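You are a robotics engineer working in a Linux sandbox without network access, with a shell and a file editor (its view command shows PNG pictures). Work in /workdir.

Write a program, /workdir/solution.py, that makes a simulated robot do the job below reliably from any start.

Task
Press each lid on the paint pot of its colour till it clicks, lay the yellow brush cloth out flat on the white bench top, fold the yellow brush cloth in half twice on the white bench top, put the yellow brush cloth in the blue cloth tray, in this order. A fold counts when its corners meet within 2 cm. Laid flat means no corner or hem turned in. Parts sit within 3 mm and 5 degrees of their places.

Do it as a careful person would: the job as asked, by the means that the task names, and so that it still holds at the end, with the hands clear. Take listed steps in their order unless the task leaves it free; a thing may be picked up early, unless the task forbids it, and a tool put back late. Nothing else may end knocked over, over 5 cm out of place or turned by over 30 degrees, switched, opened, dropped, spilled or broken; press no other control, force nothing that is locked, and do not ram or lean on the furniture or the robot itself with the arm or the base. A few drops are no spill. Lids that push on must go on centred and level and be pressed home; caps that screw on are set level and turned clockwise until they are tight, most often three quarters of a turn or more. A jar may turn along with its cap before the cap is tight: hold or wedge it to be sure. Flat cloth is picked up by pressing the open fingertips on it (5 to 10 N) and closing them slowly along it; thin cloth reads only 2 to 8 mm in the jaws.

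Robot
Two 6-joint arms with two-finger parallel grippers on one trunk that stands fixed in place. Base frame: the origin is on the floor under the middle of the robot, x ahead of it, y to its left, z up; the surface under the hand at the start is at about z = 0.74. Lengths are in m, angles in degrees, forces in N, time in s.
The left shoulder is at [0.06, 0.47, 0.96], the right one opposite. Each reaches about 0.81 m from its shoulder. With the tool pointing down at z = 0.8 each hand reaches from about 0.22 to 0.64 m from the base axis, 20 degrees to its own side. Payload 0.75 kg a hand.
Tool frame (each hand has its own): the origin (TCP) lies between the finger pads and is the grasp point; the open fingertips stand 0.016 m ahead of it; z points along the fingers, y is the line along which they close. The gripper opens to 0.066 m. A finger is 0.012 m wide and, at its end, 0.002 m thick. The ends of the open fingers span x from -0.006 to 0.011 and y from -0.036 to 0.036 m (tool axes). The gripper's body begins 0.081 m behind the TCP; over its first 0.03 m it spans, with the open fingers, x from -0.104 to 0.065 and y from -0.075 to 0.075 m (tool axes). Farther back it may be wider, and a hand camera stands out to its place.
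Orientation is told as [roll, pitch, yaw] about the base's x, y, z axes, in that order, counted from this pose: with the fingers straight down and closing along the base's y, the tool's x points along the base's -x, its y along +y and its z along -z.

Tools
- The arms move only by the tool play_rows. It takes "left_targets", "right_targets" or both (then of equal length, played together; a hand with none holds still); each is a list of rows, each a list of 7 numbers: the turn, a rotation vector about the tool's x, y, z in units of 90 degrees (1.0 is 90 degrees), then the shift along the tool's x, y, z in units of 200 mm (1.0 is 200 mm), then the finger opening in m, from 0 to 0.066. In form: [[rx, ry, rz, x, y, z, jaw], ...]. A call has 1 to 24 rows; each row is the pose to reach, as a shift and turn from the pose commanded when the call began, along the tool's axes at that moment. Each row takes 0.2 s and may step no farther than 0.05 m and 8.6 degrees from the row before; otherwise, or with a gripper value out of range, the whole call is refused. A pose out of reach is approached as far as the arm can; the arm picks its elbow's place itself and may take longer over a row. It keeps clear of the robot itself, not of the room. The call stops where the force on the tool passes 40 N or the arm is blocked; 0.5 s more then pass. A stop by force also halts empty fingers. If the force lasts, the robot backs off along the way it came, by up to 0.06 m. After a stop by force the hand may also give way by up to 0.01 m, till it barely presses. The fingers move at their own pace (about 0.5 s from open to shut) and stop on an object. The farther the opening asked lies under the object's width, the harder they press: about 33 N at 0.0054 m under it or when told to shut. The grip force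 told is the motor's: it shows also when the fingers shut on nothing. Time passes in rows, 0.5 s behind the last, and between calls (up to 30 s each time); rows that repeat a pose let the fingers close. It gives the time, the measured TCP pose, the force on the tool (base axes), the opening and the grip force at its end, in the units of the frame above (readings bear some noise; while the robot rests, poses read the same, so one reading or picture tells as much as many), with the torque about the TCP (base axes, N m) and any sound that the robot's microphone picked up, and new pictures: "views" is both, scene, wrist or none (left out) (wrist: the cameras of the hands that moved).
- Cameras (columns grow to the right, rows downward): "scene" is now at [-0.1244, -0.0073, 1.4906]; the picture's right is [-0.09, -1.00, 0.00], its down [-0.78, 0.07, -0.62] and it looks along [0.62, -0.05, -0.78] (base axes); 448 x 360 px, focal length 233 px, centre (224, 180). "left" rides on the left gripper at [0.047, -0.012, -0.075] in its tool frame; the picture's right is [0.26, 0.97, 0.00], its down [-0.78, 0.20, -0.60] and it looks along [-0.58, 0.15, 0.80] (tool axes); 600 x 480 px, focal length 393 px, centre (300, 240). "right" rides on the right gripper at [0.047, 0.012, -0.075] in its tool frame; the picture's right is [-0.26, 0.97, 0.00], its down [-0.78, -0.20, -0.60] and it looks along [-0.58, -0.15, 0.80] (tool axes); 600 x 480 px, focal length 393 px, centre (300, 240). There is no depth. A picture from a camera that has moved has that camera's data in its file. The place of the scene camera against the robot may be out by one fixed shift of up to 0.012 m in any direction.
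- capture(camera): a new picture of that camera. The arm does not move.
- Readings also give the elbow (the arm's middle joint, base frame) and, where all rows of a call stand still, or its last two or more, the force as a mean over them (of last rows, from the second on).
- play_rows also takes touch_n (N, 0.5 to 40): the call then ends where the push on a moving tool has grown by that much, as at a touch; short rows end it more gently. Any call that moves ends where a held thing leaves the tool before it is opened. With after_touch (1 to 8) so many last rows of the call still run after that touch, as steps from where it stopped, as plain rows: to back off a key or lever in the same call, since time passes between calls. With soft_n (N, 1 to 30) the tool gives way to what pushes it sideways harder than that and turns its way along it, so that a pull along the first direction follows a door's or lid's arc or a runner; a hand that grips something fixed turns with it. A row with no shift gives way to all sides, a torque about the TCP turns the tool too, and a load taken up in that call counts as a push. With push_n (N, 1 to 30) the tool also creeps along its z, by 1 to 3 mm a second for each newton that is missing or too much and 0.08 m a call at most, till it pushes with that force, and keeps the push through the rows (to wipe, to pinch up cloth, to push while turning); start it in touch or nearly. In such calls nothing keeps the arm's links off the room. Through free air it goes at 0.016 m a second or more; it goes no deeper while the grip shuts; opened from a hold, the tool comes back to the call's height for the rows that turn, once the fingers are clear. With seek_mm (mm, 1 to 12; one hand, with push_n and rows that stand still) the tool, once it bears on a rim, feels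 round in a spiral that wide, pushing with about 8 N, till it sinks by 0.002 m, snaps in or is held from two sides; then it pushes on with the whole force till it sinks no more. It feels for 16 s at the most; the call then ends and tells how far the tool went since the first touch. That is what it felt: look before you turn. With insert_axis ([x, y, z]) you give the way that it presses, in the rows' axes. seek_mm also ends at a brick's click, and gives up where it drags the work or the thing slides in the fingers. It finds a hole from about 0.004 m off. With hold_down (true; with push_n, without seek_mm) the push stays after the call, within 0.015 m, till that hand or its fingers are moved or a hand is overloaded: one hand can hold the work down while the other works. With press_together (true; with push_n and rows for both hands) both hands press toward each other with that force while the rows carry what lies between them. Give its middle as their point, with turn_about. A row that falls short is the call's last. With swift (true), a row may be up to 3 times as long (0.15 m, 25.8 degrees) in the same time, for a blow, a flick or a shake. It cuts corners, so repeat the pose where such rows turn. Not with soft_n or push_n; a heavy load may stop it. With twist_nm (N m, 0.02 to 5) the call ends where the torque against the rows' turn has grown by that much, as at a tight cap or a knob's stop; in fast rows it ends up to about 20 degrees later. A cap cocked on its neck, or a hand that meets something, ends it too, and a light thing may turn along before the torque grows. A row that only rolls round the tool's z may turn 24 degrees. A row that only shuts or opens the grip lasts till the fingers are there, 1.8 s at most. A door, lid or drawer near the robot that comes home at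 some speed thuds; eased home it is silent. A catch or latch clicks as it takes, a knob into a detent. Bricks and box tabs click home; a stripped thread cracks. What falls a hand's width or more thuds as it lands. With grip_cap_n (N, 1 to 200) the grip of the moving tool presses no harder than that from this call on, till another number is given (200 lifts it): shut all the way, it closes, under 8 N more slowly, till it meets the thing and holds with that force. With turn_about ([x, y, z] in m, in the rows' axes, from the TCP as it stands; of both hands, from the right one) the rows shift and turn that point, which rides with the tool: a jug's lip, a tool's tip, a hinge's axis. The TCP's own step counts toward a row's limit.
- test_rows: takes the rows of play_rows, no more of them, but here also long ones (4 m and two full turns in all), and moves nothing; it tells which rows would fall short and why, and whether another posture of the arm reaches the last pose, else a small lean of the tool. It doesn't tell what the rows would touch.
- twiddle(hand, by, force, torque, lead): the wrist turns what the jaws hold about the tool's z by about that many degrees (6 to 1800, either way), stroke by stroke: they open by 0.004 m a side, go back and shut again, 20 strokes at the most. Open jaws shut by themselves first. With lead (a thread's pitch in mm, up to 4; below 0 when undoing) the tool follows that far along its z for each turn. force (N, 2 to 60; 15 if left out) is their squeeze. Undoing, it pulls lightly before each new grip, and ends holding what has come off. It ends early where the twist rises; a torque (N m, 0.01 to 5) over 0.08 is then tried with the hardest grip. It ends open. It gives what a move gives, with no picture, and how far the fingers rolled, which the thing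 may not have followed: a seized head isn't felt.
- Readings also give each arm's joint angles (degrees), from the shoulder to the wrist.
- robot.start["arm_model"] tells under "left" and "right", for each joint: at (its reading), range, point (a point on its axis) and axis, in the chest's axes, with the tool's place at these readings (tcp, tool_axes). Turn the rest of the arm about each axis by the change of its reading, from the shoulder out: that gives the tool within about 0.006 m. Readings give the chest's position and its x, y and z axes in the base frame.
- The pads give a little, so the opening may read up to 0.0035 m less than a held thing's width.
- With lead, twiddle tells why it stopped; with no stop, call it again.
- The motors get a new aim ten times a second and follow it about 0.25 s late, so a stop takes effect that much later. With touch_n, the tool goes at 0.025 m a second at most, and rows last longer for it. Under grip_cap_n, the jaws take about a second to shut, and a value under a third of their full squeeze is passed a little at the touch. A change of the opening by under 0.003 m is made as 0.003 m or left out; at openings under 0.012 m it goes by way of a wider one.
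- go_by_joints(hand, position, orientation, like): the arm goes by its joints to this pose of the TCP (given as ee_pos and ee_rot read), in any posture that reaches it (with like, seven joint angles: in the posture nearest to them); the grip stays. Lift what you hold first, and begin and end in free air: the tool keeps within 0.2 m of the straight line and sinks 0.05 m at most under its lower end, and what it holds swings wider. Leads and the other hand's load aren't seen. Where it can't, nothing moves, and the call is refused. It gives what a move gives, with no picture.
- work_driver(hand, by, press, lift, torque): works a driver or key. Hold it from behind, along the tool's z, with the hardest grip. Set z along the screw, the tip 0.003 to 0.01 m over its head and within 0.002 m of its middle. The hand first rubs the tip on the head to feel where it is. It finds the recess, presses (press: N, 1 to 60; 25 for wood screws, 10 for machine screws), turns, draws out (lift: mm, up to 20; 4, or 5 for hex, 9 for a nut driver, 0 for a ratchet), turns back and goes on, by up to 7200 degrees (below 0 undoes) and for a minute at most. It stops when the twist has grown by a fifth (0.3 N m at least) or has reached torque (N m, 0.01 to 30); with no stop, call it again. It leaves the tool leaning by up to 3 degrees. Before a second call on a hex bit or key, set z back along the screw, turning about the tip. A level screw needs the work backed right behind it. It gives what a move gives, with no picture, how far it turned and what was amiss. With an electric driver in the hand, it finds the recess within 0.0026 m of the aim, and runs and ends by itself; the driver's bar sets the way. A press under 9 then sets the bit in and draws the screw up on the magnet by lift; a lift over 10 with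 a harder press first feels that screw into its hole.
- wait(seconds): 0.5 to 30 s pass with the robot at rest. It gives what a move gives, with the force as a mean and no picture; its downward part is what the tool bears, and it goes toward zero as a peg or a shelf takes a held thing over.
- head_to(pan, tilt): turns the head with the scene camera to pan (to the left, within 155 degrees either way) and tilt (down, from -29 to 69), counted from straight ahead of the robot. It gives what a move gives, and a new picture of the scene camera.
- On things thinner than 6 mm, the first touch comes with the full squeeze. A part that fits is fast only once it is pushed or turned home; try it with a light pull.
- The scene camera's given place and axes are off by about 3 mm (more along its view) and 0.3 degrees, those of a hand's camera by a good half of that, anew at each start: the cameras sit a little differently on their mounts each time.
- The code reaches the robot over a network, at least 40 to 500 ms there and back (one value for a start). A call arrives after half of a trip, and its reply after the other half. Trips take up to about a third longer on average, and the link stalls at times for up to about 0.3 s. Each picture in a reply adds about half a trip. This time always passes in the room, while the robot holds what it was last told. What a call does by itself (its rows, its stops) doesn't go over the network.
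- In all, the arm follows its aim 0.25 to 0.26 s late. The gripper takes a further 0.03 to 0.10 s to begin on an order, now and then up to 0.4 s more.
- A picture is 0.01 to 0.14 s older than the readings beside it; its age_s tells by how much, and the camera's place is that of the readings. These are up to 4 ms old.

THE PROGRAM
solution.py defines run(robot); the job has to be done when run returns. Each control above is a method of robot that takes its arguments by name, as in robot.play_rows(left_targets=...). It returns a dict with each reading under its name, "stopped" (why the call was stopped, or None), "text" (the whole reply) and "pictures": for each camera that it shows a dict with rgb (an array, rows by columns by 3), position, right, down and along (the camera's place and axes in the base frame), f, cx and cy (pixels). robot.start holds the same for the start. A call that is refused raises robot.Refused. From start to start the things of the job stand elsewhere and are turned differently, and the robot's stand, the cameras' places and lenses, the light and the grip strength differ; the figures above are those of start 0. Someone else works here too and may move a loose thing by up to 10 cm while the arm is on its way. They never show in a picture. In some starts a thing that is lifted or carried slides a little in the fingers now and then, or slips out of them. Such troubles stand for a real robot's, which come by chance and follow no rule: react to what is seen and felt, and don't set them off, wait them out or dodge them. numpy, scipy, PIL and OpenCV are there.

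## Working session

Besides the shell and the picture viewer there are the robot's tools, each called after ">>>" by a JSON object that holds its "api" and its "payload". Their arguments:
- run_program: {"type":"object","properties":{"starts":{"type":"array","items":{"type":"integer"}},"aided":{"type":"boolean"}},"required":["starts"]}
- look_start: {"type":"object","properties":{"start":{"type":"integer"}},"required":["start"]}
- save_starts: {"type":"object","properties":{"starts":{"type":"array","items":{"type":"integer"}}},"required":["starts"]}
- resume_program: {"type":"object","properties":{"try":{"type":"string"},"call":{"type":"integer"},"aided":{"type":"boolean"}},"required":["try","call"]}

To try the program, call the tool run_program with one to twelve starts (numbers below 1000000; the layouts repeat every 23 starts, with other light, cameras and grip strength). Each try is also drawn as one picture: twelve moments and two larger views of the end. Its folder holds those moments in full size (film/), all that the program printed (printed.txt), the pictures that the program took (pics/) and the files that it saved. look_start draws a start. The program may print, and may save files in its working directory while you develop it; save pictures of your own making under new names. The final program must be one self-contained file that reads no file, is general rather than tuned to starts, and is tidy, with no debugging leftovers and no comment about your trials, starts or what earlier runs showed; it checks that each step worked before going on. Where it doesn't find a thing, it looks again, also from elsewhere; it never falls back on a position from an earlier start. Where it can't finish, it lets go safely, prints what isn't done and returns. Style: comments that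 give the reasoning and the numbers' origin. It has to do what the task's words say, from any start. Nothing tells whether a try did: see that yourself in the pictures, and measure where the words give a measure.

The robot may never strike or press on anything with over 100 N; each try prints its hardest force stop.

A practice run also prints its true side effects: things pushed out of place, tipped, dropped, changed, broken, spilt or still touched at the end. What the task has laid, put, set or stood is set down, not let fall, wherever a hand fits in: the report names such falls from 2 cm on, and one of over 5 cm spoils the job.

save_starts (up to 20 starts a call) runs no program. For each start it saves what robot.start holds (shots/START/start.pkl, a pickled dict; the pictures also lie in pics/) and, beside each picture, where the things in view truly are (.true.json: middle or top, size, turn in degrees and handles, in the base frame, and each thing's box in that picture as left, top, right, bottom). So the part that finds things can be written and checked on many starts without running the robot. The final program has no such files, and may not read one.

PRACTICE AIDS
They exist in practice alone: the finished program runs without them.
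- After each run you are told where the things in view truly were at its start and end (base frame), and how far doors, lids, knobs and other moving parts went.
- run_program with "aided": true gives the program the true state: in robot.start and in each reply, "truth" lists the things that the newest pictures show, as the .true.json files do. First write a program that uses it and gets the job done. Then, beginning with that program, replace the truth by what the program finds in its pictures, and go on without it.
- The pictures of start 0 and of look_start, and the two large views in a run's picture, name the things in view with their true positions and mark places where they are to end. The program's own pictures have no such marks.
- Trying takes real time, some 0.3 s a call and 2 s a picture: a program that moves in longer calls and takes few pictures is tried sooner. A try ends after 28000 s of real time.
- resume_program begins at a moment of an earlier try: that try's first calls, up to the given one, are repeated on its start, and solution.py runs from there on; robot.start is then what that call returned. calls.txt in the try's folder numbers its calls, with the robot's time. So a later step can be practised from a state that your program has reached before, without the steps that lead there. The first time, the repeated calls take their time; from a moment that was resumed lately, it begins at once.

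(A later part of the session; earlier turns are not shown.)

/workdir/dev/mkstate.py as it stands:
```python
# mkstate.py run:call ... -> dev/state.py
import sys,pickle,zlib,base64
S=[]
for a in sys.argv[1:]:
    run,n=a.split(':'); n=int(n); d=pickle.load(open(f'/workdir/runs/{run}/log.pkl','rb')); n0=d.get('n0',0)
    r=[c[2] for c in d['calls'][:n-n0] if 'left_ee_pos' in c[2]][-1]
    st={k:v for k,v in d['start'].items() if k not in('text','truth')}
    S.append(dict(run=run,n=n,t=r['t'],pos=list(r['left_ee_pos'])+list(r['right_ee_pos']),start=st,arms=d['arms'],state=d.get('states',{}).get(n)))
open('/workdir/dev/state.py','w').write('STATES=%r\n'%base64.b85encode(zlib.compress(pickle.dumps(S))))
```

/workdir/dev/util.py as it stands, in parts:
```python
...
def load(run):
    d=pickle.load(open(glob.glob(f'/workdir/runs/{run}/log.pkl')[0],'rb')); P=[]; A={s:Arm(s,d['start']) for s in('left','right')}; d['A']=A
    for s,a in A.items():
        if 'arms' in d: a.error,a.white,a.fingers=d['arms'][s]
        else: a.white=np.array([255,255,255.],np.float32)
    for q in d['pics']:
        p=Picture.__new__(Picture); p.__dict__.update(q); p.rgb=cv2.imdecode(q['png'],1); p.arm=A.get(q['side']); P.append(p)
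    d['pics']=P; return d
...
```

```bash
cd /workdir; cat src/60_unfold.py src/70_flat.py src/90_run.py
```

```text
# ---------------------------------------------------------------- from a heap to the corners of a short side

TAIL_LEVEL = 0.89                      # a level hand at this height clears the pots
HANG = np.array([0.45, -0.03, 1.37])   # both hands reach under this, and the cloth hangs free
DIAGONAL = 0.41                        # opposite corners hang 0.43 m or more apart, neighbours 0.39 at most


def corner_grips(arm, tip, inward):
    """The poses that close along a corner's diagonal, the outer finger on its very tip."""
    point = tip + (OPEN / 2 + 0.004) * inward
    outward = arm.outward(point)
    yaw = outward + wrap(bearing(inward) + 90 - outward, 180)
    return grips(arm, point, yaw + np.array([0, 15, -15, 30, -30]))


def pick_up(rig, outline, room, attempt):
    """Pinch the heap at one of its sharpest tips, which mostly are corners of the cloth, or else well
    inside it; later attempts try other places first. Returns the arm that holds it."""
    inner = outline.points[np.argsort(-outline.depth)[:2000:200]]
    places = outline.tips()[:2] + [(point - OPEN / 2 * way, way) for point in inner for way in (AHEAD, LEFT)]
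    for tip, inward in places[(0, 0, 2, 1)[attempt % 4]:]:
        for arm in rig.arms if tip[1] > 0.03 else rig.arms[::-1]:
            pose = next(corner_grips(arm, tip, inward), None)
            if pose and room.is_clear(pose[0] + np.outer(np.linspace(-0.035, 0.035, 5), pose[1][:, 1])):
                park(rig, rig.other(arm))
                pinch(rig, {arm: pose})
                still_held(arm)
                return arm
    raise Setback("the cloth is out of reach")


def lowest_ray(picture):
    """The ray to the lowest point of the hanging cloth, or None if that is hidden."""
    pixels = np.argwhere(largest(cloth_pixels(picture)[0]))[:, ::-1]
    if len(pixels) < 300:
        return None
    rays = unit(picture.rays(pixels))
    lowest = rays[:, 2] < rays[:, 2].min() + 0.004
    u, v = pixels[lowest].mean(0).round().astype(int)
    if grow(np.pad(picture.hidden(), 1, constant_values=1), 5)[v + 1, u + 1]:
        return None
    return unit(rays[lowest].mean(0))


def tail_view(arm, tail, aside):
    """The pose from which the camera, under the fingers, is level with `tail`."""
    aside *= -arm.sign
    return tail - 0.19 * heading(arm.outward(tail) + aside), facing(arm, tail, 68, aside)


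def sight_tail(rig, arm):
    """The line from this hand's camera to the cloth's lowest point, if that shows."""
    picture = rig.look(arm)
    ray = lowest_ray(picture)
    return [] if ray is None else [(picture.position, ray)]


def meeting_point(lines, top):
    """Where the lines of sight meet; if they don't tell, straight under `top`."""
    if not lines:
        raise Setback("the hanging cloth isn't seen")
    across = [np.eye(3) - np.outer(ray, ray) for _, ray in lines] + [0.002 * np.diag([1, 1, 0])]
    through = [origin for origin, _ in lines] + [top]
    return np.linalg.solve(sum(across), sum(a @ p for a, p in zip(across, through)))


def hang(rig, arm, height, twist=0.0):
    position = at_height(HANG, height)
    rig.go(arm, position, facing(arm, position, 0, twist), speed=0.2)
    still_held(arm)


def take_tail(rig, holder, deeper, twist):
    """With the other hand, grip the lowest point of the cloth that hangs from `holder`.
    Returns how far that is from the holder's fingertips."""
    arm = rig.other(holder)
    lines = sight_tail(rig, arm)
    while not lines and holder.position[2] > 1.15:   # a short tail hangs above the picture
        hang(rig, holder, holder.position[2] - 0.13)
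        lines = sight_tail(rig, arm)
    tail = meeting_point(lines, holder.position)
    hang(rig, holder, min(HANG[2], holder.position[2] + TAIL_LEVEL - tail[2]), twist)
    tail[2] = TAIL_LEVEL
    lines = []
    for aside in (28, 0):
        rig.go(arm, *tail_view(arm, tail, aside))
        lines += sight_tail(rig, arm)
    tail = meeting_point(lines, holder.position)
    length = norm(tail - holder.position)
    if tail[2] < TAIL_LEVEL - 0.04:
        raise Setback("the cloth hangs too low")
    # Fingers that come from the side push the cloth away, so it is lowered in between them.
    way = heading(arm.outward(tail))
    under = tail - 0.022 * UP + 0.028 * way
    rig.move({arm: [Way(under - 0.12 * way, facing(arm, tail, 80), OPEN), Way(under)]})
    rig.shift(holder, -(0.044 + deeper) * UP, speed=0.1)
    rig.go(arm, jaw=0.0)
    return length


def side_by_side(rig, holder, length, lane):
    """Bring up the hand that has just taken the tail, with slack in the cloth."""
    arm, half = rig.other(holder), np.clip(0.35 * length, 0.045, 0.105)
    places = {hand: np.array([HANG[0], lane + hand.sign * half, 1.03]) for hand in rig.arms}
    rig.move({arm: [Way(places[arm])], holder: [Way(places[holder] + half * UP, facing(holder, places[holder]))]}, 0.2)
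    return places


def hand_over(rig, holder, length, lane):
    """Leave the cloth to the hand that has taken its tail."""
    arm = rig.other(holder)
    places = side_by_side(rig, holder, length, lane)
    if length > 0.27:
        # Cloth that falls on the pots snags there, so it is let go of high up, if it is
        # long enough for the other hand to turn its fingers down first.
        rig.swing(arm, places[arm] + 0.12 * UP, facing(arm, places[arm], 20))
        rig.move({hand: [Way(places[hand] + 0.3 * UP, facing(hand, places[hand]))] for hand in rig.arms}, 0.2)
    still_held(arm)
    rig.go(holder, jaw=OPEN)
    rig.go(holder, [0.36, 0.3 * holder.sign, 1.2], tool_axes(), speed=0.2)
    if length <= 0.27:
        rig.swing(arm, places[arm] + 0.15 * UP, facing(arm, places[arm], 20))
    hang(rig, arm, HANG[2])
    park(rig, holder)


def hold_diagonal(rig, holder, lane):
    """From a hold anywhere on the cloth to two opposite corners: the lowest point of a hanging
    cloth is a corner, and the lowest under a corner is the opposite one. Returns their distance."""
    rig.rise(holder, 1.0)
    hang(rig, holder, HANG[2])
    # The first hold may be on an edge, from which the cloth hangs almost as long as from a corner.
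    for enough in (DIAGONAL + 0.03, DIAGONAL, DIAGONAL, DIAGONAL):
        arm = rig.other(holder)
        view = tail_view(arm, at_height(HANG, TAIL_LEVEL + 0.025), 0)
        rig.swing(arm, *view)   # the wrist has to bend the other way, which it can only by its joints
        rig.wait()
        length = take_tail(rig, holder, 0.0, 0)
        if not holding(arm, 0.0006):   # offer it once more, turned and deeper
            rig.move({arm: [Way(jaw=OPEN), Way(*view)]})
            rig.shift(holder, 0.05 * UP)
            length = take_tail(rig, holder, 0.012, 55 * holder.sign)
        if not holding(arm, 0.0006):
            rig.move({arm: [Way(jaw=OPEN), Way(*view)]})
            raise Setback("the hanging corner escapes the fingers")
        if length > enough:
            places = side_by_side(rig, holder, length, lane)
            rig.swing(arm, places[arm] + 0.12 * UP, facing(arm, places[arm], 20))
            still_held(*rig.arms)
            return length
        hand_over(rig, holder, length, lane)
        holder = arm
    raise Setback("no two opposite corners were found")


def shake(rig, middle, apart, give):
    slack, taut = (middle, abreast(rig, apart - give, 25)), (middle, abreast(rig, apart, 25))
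    lead(rig, taut)
    lead(rig, slack, taut, slack, taut, speed=0.7, swift=True)
    still_held(*rig.arms)


def lay_flaps(rig, length, lane):
    """The other two corners hang from the stretched diagonal as flaps. Trail them onto the bench.
    Returns the tip of the left one, which shares a short side with the left hand, and the way into it."""
    taut = abreast(rig, length)
    for _ in range(3):
        shake(rig, [0.4, lane, 1.06], length + 0.005, 0.2)
        lead(rig, ([0.28, lane, 1.01], taut), ([0.52, lane, 0.84], taut))
        still_held(*rig.arms)
        points = spots(largest(cloth_plan([rig.look()])[0]))
        # By the cloth's proportions it lies 0.085 m left of the middle and trails by 0.1 m or more.
        flap = points[(abs(points[:, 1] - lane - 0.085) < 0.055) & (points[:, 0] < 0.5)]
        if len(flap) > 500:
            return tip_of(flap, -AHEAD)
    raise Setback("the cloth's free corners don't hang down")


def hold_short_side(rig, length, lane):
    """From the diagonal to the two ends of a short side."""
    tip, inward = lay_flaps(rig, length, lane)
    arm = rig.right
    # The corner that is let go of goes away from the flap, so as not to fall on it.
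    rig.shift(arm, 0.06 * AHEAD + 0.06 * LEFT - 0.02 * UP)
    lift_off(rig, arm, jaw=OPEN)
    rig.go(rig.left, axes=side_on(rig.left, 35))
    for _ in range(3):
        position, axes = first(corner_grips(arm, tip, inward))
        rig.travel(arm, position - 0.15 * axes[:, 2] + 0.05 * axes[:, 0], axes, OVER_ALL, OPEN)
        points = spots(cloth_plan([rig.look(arm)])[0])
        points = points[norm(points - tip) < 0.08]
        if len(points) < 100:
            raise Setback("a corner isn't where it was")
        tip, inward = tip_of(points, -inward)
        pinch(rig, {arm: first(corner_grips(arm, tip, inward))})
        if holding(arm, 0.0006):
            break
    still_held(*rig.arms)


# ---------------------------------------------------------------- laying the cloth flat

BENCH_EDGE = 0.21   # x of the bench's front edge
NEAR_EDGE = 0.25    # where the cloth's near edge is laid


def lay_out(rig, lane, apart):
    """Lift the held short side till the cloth hangs free, shake down what lies over it,
    lay the cloth from far to near, and let go of it at the bench's edge."""
    lead(rig, ([0.4, lane, 0.98], abreast(rig, apart - 0.04, 20)), speed=0.2)
    shake(rig, [0.4, lane, 1.2], apart, 0.11)
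    stance = abreast(rig, apart)
    lay(rig, stance, [0.675, lane], [0.27, lane], LONG - 0.05)
    lead(rig, ([0.225, lane, BENCH_Z + 0.02], turned(stance, turn(np.radians(28) * LEFT))), speed=0.08)
    lift_off(rig, *rig.arms, jaw=OPEN)


def take_near_end(rig, outline):
    """Pinch the hem at both near corners, the outer finger just on the cloth. Returns the hands' distance."""
    along = unit(outline.corner(-1, 1) - outline.corner(-1, -1))
    inward = np.cross(along, UP)
    points = {arm: outline.corner(-1, arm.sign) + (OPEN / 2 + 0.003) * inward - arm.sign * 0.014 * along
              for arm in rig.arms}
    deeper = max(0.0, ROBOT_FRONT + 0.078 - min(point[0] for point in points.values()))
    pinch(rig, {arm: grip_along(arm, points[arm] + deeper * inward, inward) for arm in rig.arms})
    still_held(*rig.arms)
    return norm(rig.left.aimed[0] - rig.right.aimed[0])


def across_at(outline, x):
    """For each side, points of the cloth at this x, from its edge to its middle."""
    ys = outline.points[(abs(outline.points[:, 0] - x) < PLAN.step) & (outline.depth > 0.02), 1]
    if not len(ys):
        raise Setback("the cloth doesn't reach the bench's edge")
    return {1: np.linspace([x, ys.max(), 0], [x, ys.mean() + 0.06, 0], 4),
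            -1: np.linspace([x, ys.min(), 0], [x, ys.mean() - 0.06, 0], 4)}


def hang_over_edge(rig, outline):
    """Slide the near end over the bench's edge, where it hangs out straight. Two thirds of the
    cloth's length stay on top and hold it there. Returns how far it was moved."""
    far = min(outline.corner(1, side)[0] for side in (1, -1))
    total = max(far - (BENCH_EDGE + 2 / 3 * LONG), 0.0)
    count, moved = int(np.ceil(total / 0.1)), 0.0
    for _ in range(count):   # a longer piece would ruck up ahead of the fingers
        step = total / count
        points = across_at(outline, BENCH_EDGE + 0.02 + step + moved)
        drag(rig, {arm: stroke(arm, [(point - moved * AHEAD, point - (moved + step) * AHEAD) for point in points[arm.sign]])
                   for arm in rig.arms})
        moved += step
    return moved


def draw_back(rig, outline, lane, moved):
    """Draw the cloth by its far corners to its place in the lane."""
    tips = {side: outline.corner(1, side) - moved * AHEAD for side in (1, -1)}
    along = unit(tips[1] - tips[-1])
    half = min(norm(tips[1] - tips[-1]), SHORT) / 2 + 0.003
    drag(rig, {arm: stroke(arm, [(tips[arm.sign] + back * np.cross(UP, along) - arm.sign * 0.025 * along,
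                                  np.array([NEAR_EDGE + LONG - back, lane + arm.sign * (half - 0.025), 0]))
                                 for back in (0.03, 0.045, 0.06, 0.08, 0.1)]) for arm in rig.arms})


def is_ready(outline, lane):
    """Whether it lies flat, and in its place in the lane."""
    off = outline.points.mean(0)[:2] - [NEAR_EDGE + LONG / 2, lane]
    return outline.is_flat() and abs(outline.yaw) < 10 and norm(off) < 0.035


def spread(rig, room, attempt):
    """One go at laying the cloth flat from however it lies. Returns its outline.

    Laid down by a short side, the trailing end comes out straight and the held end rumpled;
    that one is then straightened over the bench's edge. If only the near end is good, the
    cloth is taken by it and laid again. Every fourth attempt begins afresh in any case."""
    lane = room.lane
    outline = look_at_cloth(rig, lane)
    for lays in range(4):
        go_on = lays > 0 or attempt % 4 < 3
        if go_on and is_ready(outline, lane):
            return outline
        if go_on and lays < 3 and outline.clean_end(-1) and outline.share > 0.6:
            lay_out(rig, lane, take_near_end(rig, outline))
        elif lays == 0:
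            hold_short_side(rig, hold_diagonal(rig, pick_up(rig, outline, room, attempt), lane), lane)
            lay_out(rig, lane, SHORT - 0.06)   # the corners are held 3 cm in from their tips
        else:
            break
        outline = look_at_cloth(rig, lane)
        for least in (0.5, 0.7):   # a second time only if most of it lies open
            if outline.share > least:
                draw_back(rig, outline, lane, hang_over_edge(rig, outline))
                outline = look_at_cloth(rig, lane)
            if outline.clean_end(-1):
                break
    raise Setback("the cloth doesn't lie flat")


# ---------------------------------------------------------------- the job

STEPS = ("lids pressed on the pots", "cloth laid flat", "cloth folded twice", "cloth put in the tray")
TIME_LIMIT = 3000   # s; one go at the cloth takes about 400


def do_cloth(rig, room, done):
    """Whatever goes wrong with the cloth, the remedy is to spread it out afresh."""
    for attempt in itertools.count():
        del done[1:]
        try:
            room.clear(rig)
            outline = spread(rig, room, attempt)
            done.append(STEPS[1])
            outline = fold_along(rig, fold_across(rig, outline, room.lane), room)
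            done.append(STEPS[2])
            put_in_tray(rig, outline, room)
            return done.append(STEPS[3])
        except Setback:
            if rig.reply["t"] > TIME_LIMIT or attempt == 20:
                raise
            put_down(rig, room.lane)


def run(robot):
    rig, room, done = Rig(robot), None, []
    try:
        calibrate(rig)
        lids, pots, pictures = uncover_pots(rig)
        close_pots(rig, lids, pots)
        done.append(STEPS[0])
        room = Room(pots, board_edge(rig, pictures))
        do_cloth(rig, room, done)
    except (Setback, robot.Refused) as trouble:
        print(f"Not done: {', '.join(STEPS[len(done):])} ({trouble}).")
    put_down(rig, room.lane if room else 0.0)
    if room:
        try:
            room.restore(rig)
        except (Setback, robot.Refused) as trouble:
            print(f"Not done: strip and tray slid back to their places ({trouble}).")
        put_down(rig, room.lane)
```

```bash
cd /workdir; cat dev/xe.py dev/proxy.py dev/t4.py dev/x19.py; cat dev/fake.py
```

```text
def cloth(): return PX.truth['yellow brush cloth']
def own(): return np.array(cloth()['own_corners'])
def dists():
    o=own(); return (1000*np.array([norm(o[i]-o[j]) for i,j in((0,1),(1,2),(2,3),(3,0),(0,2),(1,3))])).round()
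def tstate():
    try: return ['open',cloth()['lies_open'],'d',dists(),'top',cloth()['top_z']]
    except KeyError: return []
def peek(t,hands=()):
    old=PX.__dict__.get('tag',''); PX.tag=t
    for a in hands: RIG[0].look(a)
    RIG[0].look(); PX.tag=old
def trect(t):
    c=np.array(t.get('centre',t.get('top'))); return np.array([c+i*heading(t['yaw'])*t['size'][0]/2+j*heading(t['yaw']+90)*t['size'][1]/2 for i,j in((1,1),(1,-1),(-1,-1),(-1,1))])
_lac=look_at_cloth
def look_at_cloth(rig,lane):
    old=PX.__dict__.get('tag',''); fr=traceback.extract_stack()[-2]; PX.tag=fr.name+':'+PX.__dict__.get('did',''); o=_lac(rig,lane)
    say('OUT',PX.tag,'share %.2f'%o.share,(o.size*1000).round(),'yaw %.0f'%o.yaw,''.join(str(int(c.clean)) for c in o.corners.values()),'FLAT' if o.is_flat() else '',*tstate()); PX.tag=old; PX.did=''; return o
_pinch=pinch
def pinch(rig,holds,force=7.0,**k):
    who=traceback.extract_stack()[-2].name
    try: o0=own()
    except KeyError: o0=None
    _pinch(rig,holds,force,**k); extra=[]
    if who in('fold_across','fold_along','put_in_tray') and o0 is not None:
        peek('pinched'); o1=own(); mid=np.mean([p for p,_ in holds.values()],axis=0); cl=AHEAD if who=='fold_across' else LEFT; sg=np.sign((o0-mid)@cl)
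        extra=['from',((o0-mid)@cl*1000).round(),'in',(-(o1-o0)@cl*sg*1000).round()]
    say('PINCH',who,[round(a.width*1000,1) for a in holds],*extra)
_init_s=Setback.__init__
def _sb(s,*a):
    _init_s(s,*a); st=[f.name for f in traceback.extract_stack()[:-1] if f.name not in('g','run','main','<module>','call')]
    say('SETBACK',*a,'<'.join(st[::-1][:5]))
Setback.__init__=_sb
def did(names):
    for name in names.split():
        def wrapf(f,name=name):
            def g(*a,**k):
                r=f(*a,**k); PX.did=name; return r
            return g
        globals()[name]=wrapf(globals()[name])
did('lay_out draw_back put_down')
_tt=take_tail
def take_tail(rig,holder,*a):
    PX.tag='tail'; r=_tt(rig,holder,*a); PX.tag=''; arm=rig.other(holder)
    try: d=[norm(own()-h.position).min() for h in(holder,)]
    except KeyError: d=''
    say('TAIL',arm.side,'%.3f'%r,'w %.1f %.1f'%(holder.width*1000,arm.width*1000)); return r
_lay=lay
def lay(rig,stance,start,end,length,*a):
    say('LAY w',[round(a.width*1000,1) for a in stance]); return _lay(rig,stance,start,end,length,*a)
_tray=Tray.__init__
def _tray2(s,rig):
    old=PX.__dict__.get('tag',''); PX.tag='tray'; _tray(s,rig); PX.tag=old; t=PX.truth.get('cloth tray')
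    say('TRAY',s.middle[:2],'left %.3f'%s.left_end,'yaw %.0f'%(bearing(s.rightward)+90),len(s.pictures),*(['true',t['top'][:2],'%.3f'%trect(t)[:,1].max(),wrap(t['yaw']-90,180)] if t else []),*tstate())
Tray.__init__=_tray2
trace('lay_flaps')
def truth_room(rig):
    rig.look(); st=PX.truth['paint pot strip']
    pots={c:Round(POT,np.array(st['centre'])+[0,0,.017]+k*.0595*heading(st['yaw'])) for c,k in zip(COLOURS,(-1.5,-.5,.5,1.5))}
    return Room(pots,trect(PX.truth['paint pot board'])[:,1].min())


# ==== development only
import pickle, time, builtins, traceback, os
class Proxy:
    def __init__(s,robot):
        s._r=robot; s.start=robot.start; s.Refused=robot.Refused; s.log=[('start',{},dict(robot.start))]; s.truth={}; s.t0=time.time(); s.n=0; s.states={}
        s._note(robot.start)
    def _note(s,r):
        s.t=r.get('t',getattr(s,'t',0))
        for t in r.get('truth') or []: s.truth[t['name']]=t
    def __getattr__(s,name):
        def call(**kw):
            s.n+=1
            if time.time()-s.t0>CAP[0]: raise TimeUp()
            if RIG: s.states[s.n-1]={a.side:(a.aim,a.command,a.jaw,a.push) for a in RIG[0].arms}
            try: r=getattr(s._r,name)(**kw)
            except s.Refused: s.log.append((name,kw,{})); raise
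            s._note(r); d=dict(r)
            if d.get('pictures'): d['pictures']={c:{k:v for k,v in p.items() if k!='rgb'} for c,p in d['pictures'].items()}
            s.log.append((name,kw,d))
            if 'left_ee_pos' in r:
                extra=[x for x in r['text'].split('\n') if not x.startswith(('left','right','t:','chest','head pan','stops so far'))]
                if extra: say('   >>',' | '.join(extra)[:200])
            return r
        return call
LOG=open('log.txt','w'); PX=None; PICS=[]; NOTES=[]
def fmt(a):
    if isinstance(a,np.ndarray): return np.array2string(a,precision=4,suppress_small=True,max_line_width=200).replace('\n','')
    if isinstance(a,(float,np.floating)): return '%.4g'%a
    if isinstance(a,(list,tuple)): return '['+', '.join(fmt(x) for x in a)+']'
    return str(a)
def say(*a): print('[%d %.0f/%.0f]'%(PX.n,PX.t,time.time()-PX.t0),*map(fmt,a),file=LOG,flush=True)
_look=Rig.look
def _look2(s,arm=None):
    p=_look(s,arm); p.n=PX.n; p.truth={t['name']:t for t in PX.log[-1][2].get('truth') or []}; p.tag=getattr(PX,'__dict__').get('tag','')
    d={k:v for k,v in p.__dict__.items() if k in('focal','centre','told','position','axes','joints','width','tip','tool','n','truth','tag')}
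    d['png']=cv2.imencode('.jpg',p.rgb,[1,96,cv2.IMWRITE_JPEG_SAMPLING_FACTOR,cv2.IMWRITE_JPEG_SAMPLING_FACTOR_444])[1]; d['side']=arm.side if arm else 'scene'; PICS.append(d); return p
Rig.look=_look2
def tag(t): PX.tag=t; say('##',t)
def dump():
    if RIG: PX.states[PX.n]={a.side:(a.aim,a.command,a.jaw,a.push) for a in RIG[0].arms}
    out=PICS
    st={k:v for k,v in PX.start.items() if k!='pictures'}
    pickle.dump(dict(pics=out,calls=PX.log[1:],states=PX.states,n0=PX.__dict__.get('n0',0),start=st,notes=NOTES,arms={a.side:(a.error,a.white,a.fingers) for a in RIG[0].arms} if RIG else None),open('log.pkl','wb'))
RIG=[]
_init=Rig.__init__
def _init2(s,r): _init(s,r); RIG.append(s)
Rig.__init__=_init2
JOB=run; CAP=[1e9]
class TimeUp(BaseException): pass
def run(robot):
    global PX
    PX=Proxy(robot)
    try: main(PX)
    except TimeUp: say('TIME UP'); print('dev time cap')
    except Exception: say(traceback.format_exc()); print(traceback.format_exc().strip().split("\n")[-1][-90:])
    finally:
        import resource; say('end, MB',resource.getrusage(0).ru_maxrss//1024); dump()

def resumed(robot):
    """Rig for a resumed try; STATES comes from dev/mkstate.py. None when the try begins afresh."""
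    if robot.start.get('t',1)==0: return None
    import base64,zlib
    r=robot._r.wait(seconds=.5); S=pickle.loads(zlib.decompress(base64.b85decode(STATES)))
    s=min(S,key=lambda s:abs(s['t']-r['t'])+1000*norm(np.array(s['pos'])-np.r_[r['left_ee_pos'],r['right_ee_pos']]))
    robot.start=s['start']; robot.n=s['n']+1; robot.n0=s['n']+1; rig=Rig(robot); rig.take(r); robot._note(r)
    for a in rig.arms:
        a.error,a.white,a.fingers=s['arms'][a.side]
        if s['state']: a.aim,a.command,a.jaw,a.push=s['state'][a.side]
        else: a.aim=a.q.copy(); rig.swing(a,a.position,a.axes)
    say('resumed',s['run'],s['n']); return rig
from fake import *
from lay2 import things,rect as trect
import sol,sys,traceback
rig=fake('023_start2')
rig.settle=lambda *a,**k:0
def swing_to(arm,q,h):
    rig.keep_apart({arm:np.linspace(arm.aim,q,20)}); arm.aim=arm.q=q
rig.swing_to=swing_to
worst=[99,9,9]
def play(rows,**k):
    for a,r in rows.items():
        a.command,a.jaw,a.aim,a.push=r[-1]; a.q=a.aim; a.width=.002 if a.jaw==0 else a.jaw
        p=[np.degrees(x[2][4]) for x in r]; worst[0]=min(worst[0],min(np.abs(p)))
        for x in r:
            p,ax=a.true_pose(x[2]); b=p+BODY@ax.T; worst[2]=min(worst[2],b[:,2].min())
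            if not np.all((b[:,0]>ROBOT_FRONT)|(b[:,2]>ROBOT_FRONT_TOP)): print('BODY',a.side,p.round(3)); break
    worst[1]=min(worst[1],gap(rig.left.aimed,rig.right.aimed))
rig.play=play
def filled(corners):
    return cv2.fillPoly(np.zeros(PLAN.shape,np.uint8),[np.round(PLAN.cells(corners)).astype(np.int32)],1)>0
def corners(x0,x1,y,w,yaw=0):
    c=np.array([(x0+x1)/2,y,0]); return np.array([c+i*heading(yaw)*(x1-x0)/2+j*heading(yaw+90)*w/2 for i,j in((1,1),(1,-1),(-1,-1),(-1,1))])
def rect(*a): return Outline(filled(corners(*a)))
def home():
    for a in rig.arms: a.aim=a.q=a.joints_for(np.array([.38,y+a.sign*.3,1.04]),side_on(a,-10)); a.jaw=OPEN
res=[]
def T(name,f):
    home(); worst[:]=99,9,9
    try:
        f()
        if worst[0]<12 or worst[1]<.008 or worst[2]<.79: res.append('%s p%.0f g%.3f b%.3f'%(name,*worst))
    except Setback as e: res.append('%s FAIL %s %s'%(name,str(e)[:22],[(x.name,x.lineno) for x in traceback.extract_tb(e.__traceback__)][2:5]))
def shut(*arms):
    for a in arms or rig.arms: a.jaw=0;a.width=.002
S={}
class Pic: pass
rig.look=lambda a=None:(S.setdefault('looks',[]).append(a),Pic())[1]
sol.box_in=lambda *a:S['tray']
sol.cloth_plan=lambda *a:(S['mask'],None)
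def lac(r,l):
    rig.move({arm:[Way(at_height(arm.aimed[0],max(arm.aimed[0][2],.9)),jaw=OPEN)] for arm in rig.arms})
    for arm in sorted(rig.arms,key=lambda arm:-arm.sign*(arm.aimed[0][1]-l)): rig.swing(arm,[.38,l+arm.sign*.3,1.04],side_on(arm,-10))
    return S['next']
sol.look_at_cloth=lac
def tail(r,arm):
    h=r.other(arm); t=h.position-S['L'][0]*UP; return [(arm.position,unit(t-arm.position))] if abs(t[2]-.915)<.16 else []
sol.sight_tail=tail
_tt=sol.take_tail
def tt(*a):
    r=_tt(*a); S['L'].pop(0); return r
sol.take_tail=tt
for s in map(int,sys.argv[1:]):
    res.clear(); Tt=things(s); t=dict(Tt['cloth tray']); t['size']=[.23,.29]; S['tray']=trect(t); st=Tt['paint pot strip']
    pots={c:Round(POT,np.array(st['centre'])+[0,0,.017]+k*.0595*heading(st['yaw'])) for c,k in zip(COLOURS,(-1.5,-.5,.5,1.5))}
    room=Room(pots,trect(Tt['paint pot board'])[:,1].min()); y=-.05
    def clear():
        sol.measure_lid=lambda r,a,c,g:(look_aslant(r,a,g.top,a.outward(g.top)+np.array([10,40,70,100])),look_aslant(r,a,g.top,a.outward(g.top)-np.array([60,40,90,20])),g)[2]
        def fr(g,*a): g.score=1; return g
        sol.fit_round=fr; sol.centre_round=fr; sol.holds_lid=lambda a:True
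        _p=Tray.push
        def push(t,r,d): _p(t,r,d); S['tray']=S['tray']+d*t.rightward; res.append('push %.3f'%d)
        Tray.push=push; room.clear(rig); Tray.push=_p
        if len(room.tray.pictures)!=2: res.append('tray pics %d'%len(room.tray.pictures))
    T('clear',clear); y=room.lane
    for yaw in(-5,0,5):
        S['next']=rect(.29,.5,y,.298); S['mask']=filled(corners(.2,.5,y,.295,yaw))
        for sol.BACK_LEAN in(0,30): T('f1 %d %d'%(yaw,sol.BACK_LEAN),lambda:fold_across(rig,rect(.25,.665,y,.295,yaw),y))
        for sol.F_ANGLE in(45,90):
          for dx in(0,.02): T('f2 %d %d %.2f'%(yaw,sol.F_ANGLE,dx),lambda:fold_along(rig,rect(.288+dx,.5+dx,y,.298,yaw),room))
        yy=y+.07
        m=room.tray.middle; S['mask']=filled(corners(m[0]-.105,m[0]+.105,m[1],.158,bearing(room.tray.rightward)+90)); T('tray%d'%yaw,lambda:put_in_tray(rig,rect(.295,.506,yy,.158,yaw),room))
    for a in rig.arms: T('down1',lambda:(shut(a),put_down(rig,y)))
    T('down2',lambda:(shut(),put_down(rig,y))); T('restore',lambda:room.restore(rig))
    print(s,'lane %.3f left %.3f'%(y,room.left),'strip',room.strip_shift.round(3),*res,sep='\n   ' if len(res)>2 else ' ')
_lo=lift_off
def lift_off(rig,*arms,**k):
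    who=traceback.extract_stack()[-2].name
    if who in('fold_along','put_in_tray','fold_across'): peek('laid',[rig.left] if who=='fold_along' else []); say('LAID',who,*tstate())
    _lo(rig,*arms,**k)
_mv=Rig.move
def _mv2(s,ways,*a,**k):
    who=traceback.extract_stack()[-2].name
    if who=='fold_along' and len(ways[s.right])==6:
        w=ways[s.right]
        for part in(w[:1],w[1:3]): _mv(s,{s.right:part},*a,**k); peek('f2',[s.left])
        return _mv(s,{s.right:w[3:]},*a,**k)
    _mv(s,ways,*a,**k)
Rig.move=_mv2
ROOM=[]; _ri=Room.__init__
def _ri2(s,*a):
    _ri(s,*a); ROOM.append(s); peek('room'); say('ROOM board %.3f strip %.3f'%(s.board,s.strip_end),'true',*['%.3f'%trect(PX.truth[n])[:,1].min() for n in('paint pot board','paint pot strip')])
Room.__init__=_ri2
_ss=Room.slide_strip
def _ss2(s,rig,shift):
    PX.tag='slide'; _ss(s,rig,shift); peek('slid'); t=PX.truth['paint pot strip']; say('SLID',shift,s.strip_shift,'true',t['centre'],t['yaw'],t['tilt'])
Room.slide_strip=_ss2
trace('survey lids_and_pots measure_lid grip_lid set_lid lid_on_pot close_pot uncover_pots calibrate')
did('fold_across fold_along')
def main(robot):
    global SECOND_FOLD
    CAP[0]=3900
    try: JOB(robot); say('JOB END')
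    except Exception: say(traceback.format_exc())
    rig=RIG[0]; peek('end'); say('FINAL',*tstate())
    SECOND_FOLD=[(0,.15,15),(.15,.11,20),(.5,.085,25),(.77,.055,28),(.93,.028,28),(1,.012,28)]
    while ROOM and time.time()-PX.t0<2700:
        say('EXTRA')
        try: put_down(rig,ROOM[0].lane); do_cloth(rig,ROOM[0],['x']); say('EXTRA DONE')
        except Exception: say(traceback.format_exc())
from util import *
def fake(run='020_start2',quiet=False):
    d=load(run)
    class F:
        Refused=Exception
        start=d['start']
    rig=Rig(F())
    for a in rig.arms: a.error=d['A'][a.side].error
    def play(rows,**k):
        for a,r in rows.items():
            a.command,a.jaw,a.aim,a.push=r[-1]; a.q=a.aim; a.width=.002
            print(a.side,len(r),'minpitch %.0f'%min(np.degrees(x[2][4]) for x in r),a.position.round(3),'lean %.0f'%np.degrees(norm(lean_and_yaw(a.axes)[0])),end=' | ')
        print('gap %.3f'%gap(rig.left.aimed,rig.right.aimed))
    rig.play=play; rig.wait=lambda *a:0
    return rig
```

```bash
cd /workdir/dev; cat v3.py v9.py util.py; python3 lay2.py; RE="OUT.*fold|PINCH fold|LAID" N=150 ./sm 027 $(ls ../runs | grep ^027 | sed 's/.*start//') | cut -c1-150 | head -70
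```

```text
from util import *
import sys
ims=[];lab=[]
for r,tags in [a.split(':') for a in sys.argv[1:]]:
  for l in looks(r,tags):
    t=l[2].truth.get('yellow brush cloth'); o=np.array(t['own_corners']); m=np.array(t['centre'])
    h=.24 if t['lies_open']>.6 else .18
    G=Grid(m[0]-h,m[0]+h,m[1]-h,m[1]+h,h/200); im=np.ascontiguousarray(np.clip(ortho(l[:2],G),0,255).astype(np.uint8))
    for k,c in enumerate(o):
        u,v=(np.array(G.shape[::-1])-1-G.cells(c)).astype(int); cv2.circle(im,(u,v),3,(255,0,0),-1); cv2.putText(im,'%d %d'%(k,(c[2]-.74)*1000),(u+4,v+10*(k%2)),0,.45,(255,0,0),1)
    ims.append(im); lab.append(r+' '+l[0].tag+' %d'%l[0].n)
sheet(ims,'a',5,390,lab)
from util import *
import sys
ims=[];lab=[]
for r in sys.argv[1:]:
    r,a,b=r.split(':'); d=load(r)
    for p in d['pics']:
        if int(a)<=p.n<=int(b) and p.tag in('pinched','f2','laid') and (p.side!='scene' or p.tag=='pinched'):
            im=p.rgb.copy(); t=p.truth.get('yellow brush cloth')
            if t:
                c=p.pixels(np.array(t['centre'])).astype(int); h=50 if p.side=='scene' else 150
                im=cv2.getRectSubPix(im,(2*h,2*h),tuple(c.astype(float)))
            ims.append(im); lab.append('%s %d %s'%(r[-2:],p.n,p.tag))
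sheet(ims,'a',8,245,lab,h=245)
import pickle,numpy as np,cv2,glob
from sol import *
np.set_printoptions(suppress=True,linewidth=200,precision=4)
class FakeArm:
    def __init__(s,side): s.side=side; s.sign=1 if side=='left' else -1
def load(run):
    d=pickle.load(open(glob.glob(f'/workdir/runs/{run}/log.pkl')[0],'rb')); P=[]; A={s:Arm(s,d['start']) for s in('left','right')}; d['A']=A
    for s,a in A.items():
        if 'arms' in d: a.error,a.white,a.fingers=d['arms'][s]
        else: a.white=np.array([255,255,255.],np.float32)
    for q in d['pics']:
        p=Picture.__new__(Picture); p.__dict__.update(q); p.rgb=cv2.imdecode(q['png'],1); p.arm=A.get(q['side']); P.append(p)
    d['pics']=P; return d
def sheet(ims,name='a',cols=4,w=400,labels=None,h=None):
    T=[]; h=h or int(w*ims[0].shape[0]/ims[0].shape[1])
    for k,im in enumerate(ims):
        if im.dtype==bool: im=im*255
        im=np.clip(im,0,255).astype(np.uint8)
        if im.ndim==2: im=np.dstack([im]*3)
        im=np.ascontiguousarray(im[:,:,::-1])
        im=cv2.resize(im,(w,h),interpolation=cv2.INTER_AREA if w<im.shape[1] else cv2.INTER_CUBIC)
        cv2.putText(im,str(labels[k] if labels else k),(4,16),0,0.5,(0,0,255),2); T.append(im)
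    while len(T)%cols: T.append(T[0]*0)
    cv2.imwrite(f'/workdir/dev/{name}.png',np.vstack([np.hstack(T[i:i+cols]) for i in range(0,len(T),cols)]))
def show(runs,cols=4,w=400,f=lambda p:True,name='a'):
    P=[p for r in runs.split() for p in load(r)['pics'] if p.tag and f(p)]
    sheet([p.rgb[90:290,100:350] if p.side=='scene' else p.rgb for p in P],name,cols,w,[f'{p.n} {p.tag}' for p in P])
def ortho(P,G,z=.742):
    """blend of the two hand pictures, seen from above"""
    im=[np.dstack([p.from_above(p.balanced()[...,k]*235,G,z) for k in range(3)]) for p in P]
    h=[p.from_above(1-p.hidden(),G,z) for p in P]; w=np.linspace(0,1,G.shape[1])[None,:]
    wa=h[0]*(w+.01)**6; wb=h[1]*(1.01-w)**6
    return ((im[0]*wa[...,None]+im[1]*wb[...,None])/(wa+wb+1e-12)[...,None])[::-1,::-1]
def looks(run,tags):
    P=load(run)['pics']
    return [(P[i],P[i+1],P[i+2]) for i in range(len(P)-2) if P[i].side=='left' and P[i+1].side=='right' and P[i+2].side=='scene' and re.fullmatch(tags,P[i].tag)]
0 board r 0.101 l 0.375 far 0.49 strip r 0.264 x 0.44 yaw 17 tilt 4 tray l -0.284 (x 0.38) c 0.46 -0.45 yaw -26 gap 0.385 bench x 0.210 y 0.40 cloth 0.49 -0.05
1 board r 0.110 l 0.376 far 0.46 strip r 0.128 x 0.41 yaw 2 tilt 0 tray l -0.242 (x 0.35) c 0.46 -0.38 yaw -13 gap 0.352 bench x 0.210 y 0.40 cloth 0.44 -0.13
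2 board r 0.096 l 0.372 far 0.46 strip r 0.227 x 0.43 yaw -4 tilt 0 tray l -0.368 (x 0.53) c 0.42 -0.51 yaw 12 gap 0.464 bench x 0.210 y 0.40 cloth 0.47 -0.11
3 board r 0.073 l 0.347 far 0.47 strip r -0.002 x 0.44 yaw -11 tilt 0 tray l -0.242 (x 0.32) c 0.43 -0.38 yaw -13 gap 0.315 bench x 0.210 y 0.40 cloth 0.50 -0.06
4 board r 0.097 l 0.369 far 0.46 strip r 0.192 x 0.43 yaw 15 tilt 0 tray l -0.225 (x 0.59) c 0.45 -0.34 yaw 1 gap 0.322 bench x 0.210 y 0.40 cloth 0.46 -0.09
5 board r 0.099 l 0.365 far 0.47 strip r 0.117 x 0.43 yaw 2 tilt 0 tray l -0.324 (x 0.31) c 0.45 -0.44 yaw 0 gap 0.423 bench x 0.210 y 0.40 cloth 0.44 -0.14
6 board r 0.106 l 0.374 far 0.44 strip r 0.125 x 0.40 yaw 3 tilt 0 tray l -0.312 (x 0.53) c 0.45 -0.47 yaw 24 gap 0.418 bench x 0.210 y 0.40 cloth 0.48 -0.09
7 board r 0.108 l 0.374 far 0.46 strip r 0.063 x 0.41 yaw -3 tilt 0 tray l -0.353 (x 0.36) c 0.45 -0.51 yaw -21 gap 0.461 bench x 0.210 y 0.40 cloth 0.49 -0.07
8 board r 0.103 l 0.375 far 0.46 strip r 0.165 x 0.42 yaw 7 tilt 0 tray l -0.201 (x 0.54) c 0.43 -0.35 yaw 15 gap 0.304 bench x 0.210 y 0.40 cloth 0.49 -0.10
9 board r 0.130 l 0.390 far 0.47 strip r 0.216 x 0.41 yaw -2 tilt 0 tray l -0.290 (x 0.55) c 0.42 -0.41 yaw 5 gap 0.420 bench x 0.210 y 0.40 cloth 0.45 -0.03
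10 board r 0.093 l 0.367 far 0.49 strip r 0.016 x 0.42 yaw -5 tilt 0 tray l -0.252 (x 0.29) c 0.43 -0.37 yaw -2 gap 0.345 bench x 0.210 y 0.40 cloth 0.46 -0.07
11 board r 0.096 l 0.378 far 0.46 strip r 0.139 x 0.42 yaw -1 tilt 0 tray l -0.306 (x 0.33) c 0.46 -0.42 yaw -3 gap 0.402 bench x 0.210 y 0.40 cloth 0.46 -0.09
12 board r 0.114 l 0.386 far 0.46 strip r 0.220 x 0.41 yaw 3 tilt 0 tray l -0.265 (x 0.57) c 0.44 -0.39 yaw 7 gap 0.379 bench x 0.210 y 0.40 cloth 0.44 -0.07
13 board r 0.078 l 0.360 far 0.49 strip r 0.024 x 0.46 yaw -8 tilt 0 tray l -0.304 (x 0.53) c 0.45 -0.47 yaw 26 gap 0.383 bench x 0.210 y 0.40 cloth 0.46 -0.09
14 board r 0.116 l 0.376 far 0.47 strip r 0.233 x 0.45 yaw -7 tilt 0 tray l -0.301 (x 0.31) c 0.42 -0.44 yaw -14 gap 0.417 bench x 0.210 y 0.40 cloth 0.51 -0.09
15 board r 0.104 l 0.366 far 0.45 strip r 0.214 x 0.46 yaw 6 tilt 17 tray l -0.269 (x 0.31) c 0.43 -0.40 yaw -10 gap 0.373 bench x 0.210 y 0.40 cloth 0.46 -0.09
16 board r 0.105 l 0.377 far 0.46 strip r 0.098 x 0.46 yaw 0 tilt 13 tray l -0.362 (x 0.33) c 0.44 -0.51 yaw -14 gap 0.467 bench x 0.210 y 0.40 cloth 0.46 -0.09
17 board r 0.108 l 0.376 far 0.46 strip r 0.064 x 0.43 yaw 13 tilt 0 tray l -0.276 (x 0.55) c 0.42 -0.40 yaw 7 gap 0.383 bench x 0.210 y 0.40 cloth 0.46 -0.09
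18 board r 0.098 l 0.366 far 0.47 strip r 0.067 x 0.42 yaw -3 tilt 0 tray l -0.332 (x 0.54) c 0.45 -0.49 yaw 21 gap 0.429 bench x 0.210 y 0.40 cloth 0.48 -0.06
19 board r 0.106 l 0.382 far 0.44 strip r 0.053 x 0.40 yaw -3 tilt 0 tray l -0.283 (x 0.57) c 0.45 -0.42 yaw 10 gap 0.389 bench x 0.210 y 0.40 cloth 0.46 -0.09
20 board r 0.170 l 0.436 far 0.41 strip r 0.190 x 0.38 yaw -5 tilt 0 tray l -0.178 (x 0.58) c 0.45 -0.30 yaw 5 gap 0.348 bench x 0.210 y 0.45 cloth 0.47 -0.07
21 board r 0.111 l 0.373 far 0.45 strip r -0.000 x 0.42 yaw -7 tilt 0 tray l -0.298 (x 0.55) c 0.45 -0.45 yaw 20 gap 0.409 bench x 0.210 y 0.40 cloth 0.42 -0.04
22 board r 0.110 l 0.382 far 0.45 strip r 0.116 x 0.46 yaw 9 tilt 13 tray l -0.320 (x 0.29) c 0.42 -0.44 yaw -3 gap 0.430 bench x 0.210 y 0.40 cloth 0.46 -0.09
== 1
341 766s PINCH fold_across [2.3, 2.5] from [-204 201 215 -195] in [40 33 45 40]
347 783s LAID fold_across open 0.5 d [ 38 288 27 290 315 264] top 0.782
356 796s fold_across: share 0.51 [211 315] yaw -3 1101 open 0.52 d [ 38 287 26 290 314 264] top 0.765
361 814s PINCH fold_along [2.1] from [ 147 119 -167 -143] in [ 3 17 17 9]
371 832s LAID fold_along open 0.28 d [ 85 31 166 266 101 185] top 0.782
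380 844s fold_along:fold_across share 0.25 [177 258] yaw -17 0010 open 0.28 d [ 79 31 168 266 99 190] top 0.784
589 1393s PINCH fold_across [2.5, 2.8] from [ 213 -203 -201 206] in [22 27 40 42]
== 10
== 13
321 726s PINCH fold_across [2.7, 2.7] from [ 208 -207 -204 209] in [44 44 25 20]
327 744s LAID fold_across open 0.47 d [ 13 292 8 294 300 286] top 0.779
336 756s fold_across: share 0.50 [210 302] yaw -3 1111 open 0.51 d [ 13 292 8 294 300 286] top 0.757
345 782s PINCH fold_along [2.1] from [-159 -150 141 135] in [18 11 -3 11]
355 799s LAID fold_along open 0.29 d [149 239 108 21 117 145] top 0.8
364 810s fold_along:fold_across share 0.28 [172 246] yaw 20 0011 open 0.3 d [150 238 108 20 118 145] top 0.798
581 1385s PINCH fold_across [3.6, 2.4] from [ 200 -217 -198 215] in [47 40 38 30]
587 1402s LAID fold_across open 0.49 d [ 33 294 40 296 326 263] top 0.771
596 1414s fold_across: share 0.48 [210 324] yaw 0 1100 open 0.51 d [ 33 294 40 296 326 263] top 0.771
604 1439s PINCH fold_along [9] from [ 161 129 -165 -134] in [24 7 24 23]
== 16
== 17
359 762s PINCH fold_across [2.4, 2.4] from [ 213 -201 -205 209] in [22 24 25 25]
365 777s LAID fold_across open 0.49 d [ 11 292 5 295 299 288] top 0.776
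374 788s fold_across: share 0.50 [211 301] yaw 1 1111 open 0.52 d [ 11 292 5 295 299 288] top 0.756
382 815s PINCH fold_along [2.8] from [-144 -137 155 151] in [ 6 -0 9 13]
392 830s LAID fold_along open 0.25 d [72 39 20 53 37 21] top 0.78
401 841s fold_along:fold_across share 0.23 [228 151] yaw 21 1100 open 0.26 d [73 39 18 51 35 23] top 0.772
== 19
594 1388s PINCH fold_across [2.3, 2.6] from [-208 193 210 -203] in [34 31 46 25]
600 1404s LAID fold_across open 0.49 d [ 38 287 33 294 323 257] top 0.773
609 1416s fold_across: share 0.51 [211 320] yaw -1 1100 open 0.52 d [ 38 285 33 293 322 256] top 0.758
617 1439s PINCH fold_along [9.4] from [ 155 118 -167 -138] in [22 24 23 18]
627 1455s LAID fold_along open 0.26 d [121 37 168 259 91 146] top 0.792
== 20
336 696s PINCH fold_across [2.3, 2.3] from [ 191 -216 -194 219] in [32 27 22 21]
342 712s LAID fold_across open 0.48 d [ 8 294 7 296 301 289] top 0.776
351 722s fold_across: share 0.51 [212 303] yaw -3 1111 open 0.51 d [ 8 294 7 296 301 289] top 0.755
356 740s PINCH fold_along [2.7] from [-156 -149 145 140] in [13 11 10 17]
366 755s LAID fold_along open 0.21 d [13 43 73 24 55 31] top 0.784
375 765s fold_along:fold_across share 0.20 [186 154] yaw 16 1100 open 0.23 d [25 38 75 24 55 42] top 0.779
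== 21
== 3
== 4
== 7
494 1079s PINCH fold_across [3.4, 2.9] from [ 203 -211 -201 212] in [48 36 19 22]
500 1094s LAID fold_across open 0.47 d [ 20 292 12 297 286 302] top 0.772
509 1105s fold_across: share 0.50 [211 307] yaw 3 1111 open 0.51 d [ 20 292 12 297 286 302] top 0.756
515 1129s PINCH fold_along [3.2] from [ 152 156 -134 -144] in [31 23 20 21]
525 1144s LAID fold_along open 0.24 d [10 15 39 37 8 43] top 0.776
534 1154s fold_along:fold_across share 0.24 [204 157] yaw 2 1011 open 0.26 d [10 14 40 38 6 43] top 0.774
552 1190s LAID put_in_tray open 0.26 d [30 8 9 36 29 14] top 0.777
== 8
311 672s PINCH fold_across [2.6, 2.9] from [ 215 -195 -207 191] in [20 20 38 35]
317 690s LAID fold_across open 0.48 d [ 7 288 26 281 292 276] top 0.769
326 701s fold_across: share 0.50 [212 301] yaw 3 1111 open 0.51 d [ 7 288 26 281 292 276] top 0.751
331 723s PINCH fold_along [2.2] from [-144 -140 148 134] in [18 5 2 17]
341 739s LAID fold_along open 0.31 d [160 251 94 23 94 170] top 0.802
350 750s fold_along:fold_across share 0.28 [184 255] yaw 4 0010 open 0.32 d [161 252 93 23 94 172] top 0.792
```

```bash
cd /workdir/dev; python3 v3.py "027_start1:fold_across:" "027_start13:fold_across:" "027_start17:fold_across:" "027_start20:fold_across:|fold_along:.*" "027_start7:fold_across:|fold_along:.*" "027_start8:fold_across:" 027_start19:fold_across: ; python3 - <<'E'
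from util import *
d=load('027_start7')
for p in d['pics'][::-1]:
    if 'yellow brush cloth' in p.truth: print(p.truth['yellow brush cloth']); break
E
which gcc cc g++ clang; tail -30 ../runs/027_start7/printed.txt; ls ../runs/027_start7
```

```text
{'name': 'yellow brush cloth', 'centre': [0.454, -0.493, 0.75], 'corners': [[0.338, -0.524, 0.759], [0.524, -0.595, 0.745], [0.572, -0.456, 0.745], [0.377, -0.389, 0.745]], 'top_z': 0.776, 'own_corners': [[0.551, -0.474, 0.76], [0.561, -0.451, 0.753], [0.567, -0.457, 0.752], [0.572, -0.456, 0.745]], 'lies_open': 0.27}
calls.txt
film
film.png
log.pkl
log.txt
pics
printed.txt
solution.pyTraceback (most recent call last):
  File "/workdir/dev/v3.py", line 4, in <module>
    for r,tags in [a.split(':') for a in sys.argv[1:]]:
        ^^^^^^
ValueError: too many values to unpack (expected 2)
which: no gcc in (/usr/local/sbin:/usr/local/bin:/usr/sbin:/usr/bin:/sbin:/bin)
which: no cc in (/usr/local/sbin:/usr/local/bin:/usr/sbin:/usr/bin:/sbin:/bin)
which: no g++ in (/usr/local/sbin:/usr/local/bin:/usr/sbin:/usr/bin:/sbin:/bin)
which: no clang in (/usr/local/sbin:/usr/local/bin:/usr/sbin:/usr/bin:/sbin:/bin)
```

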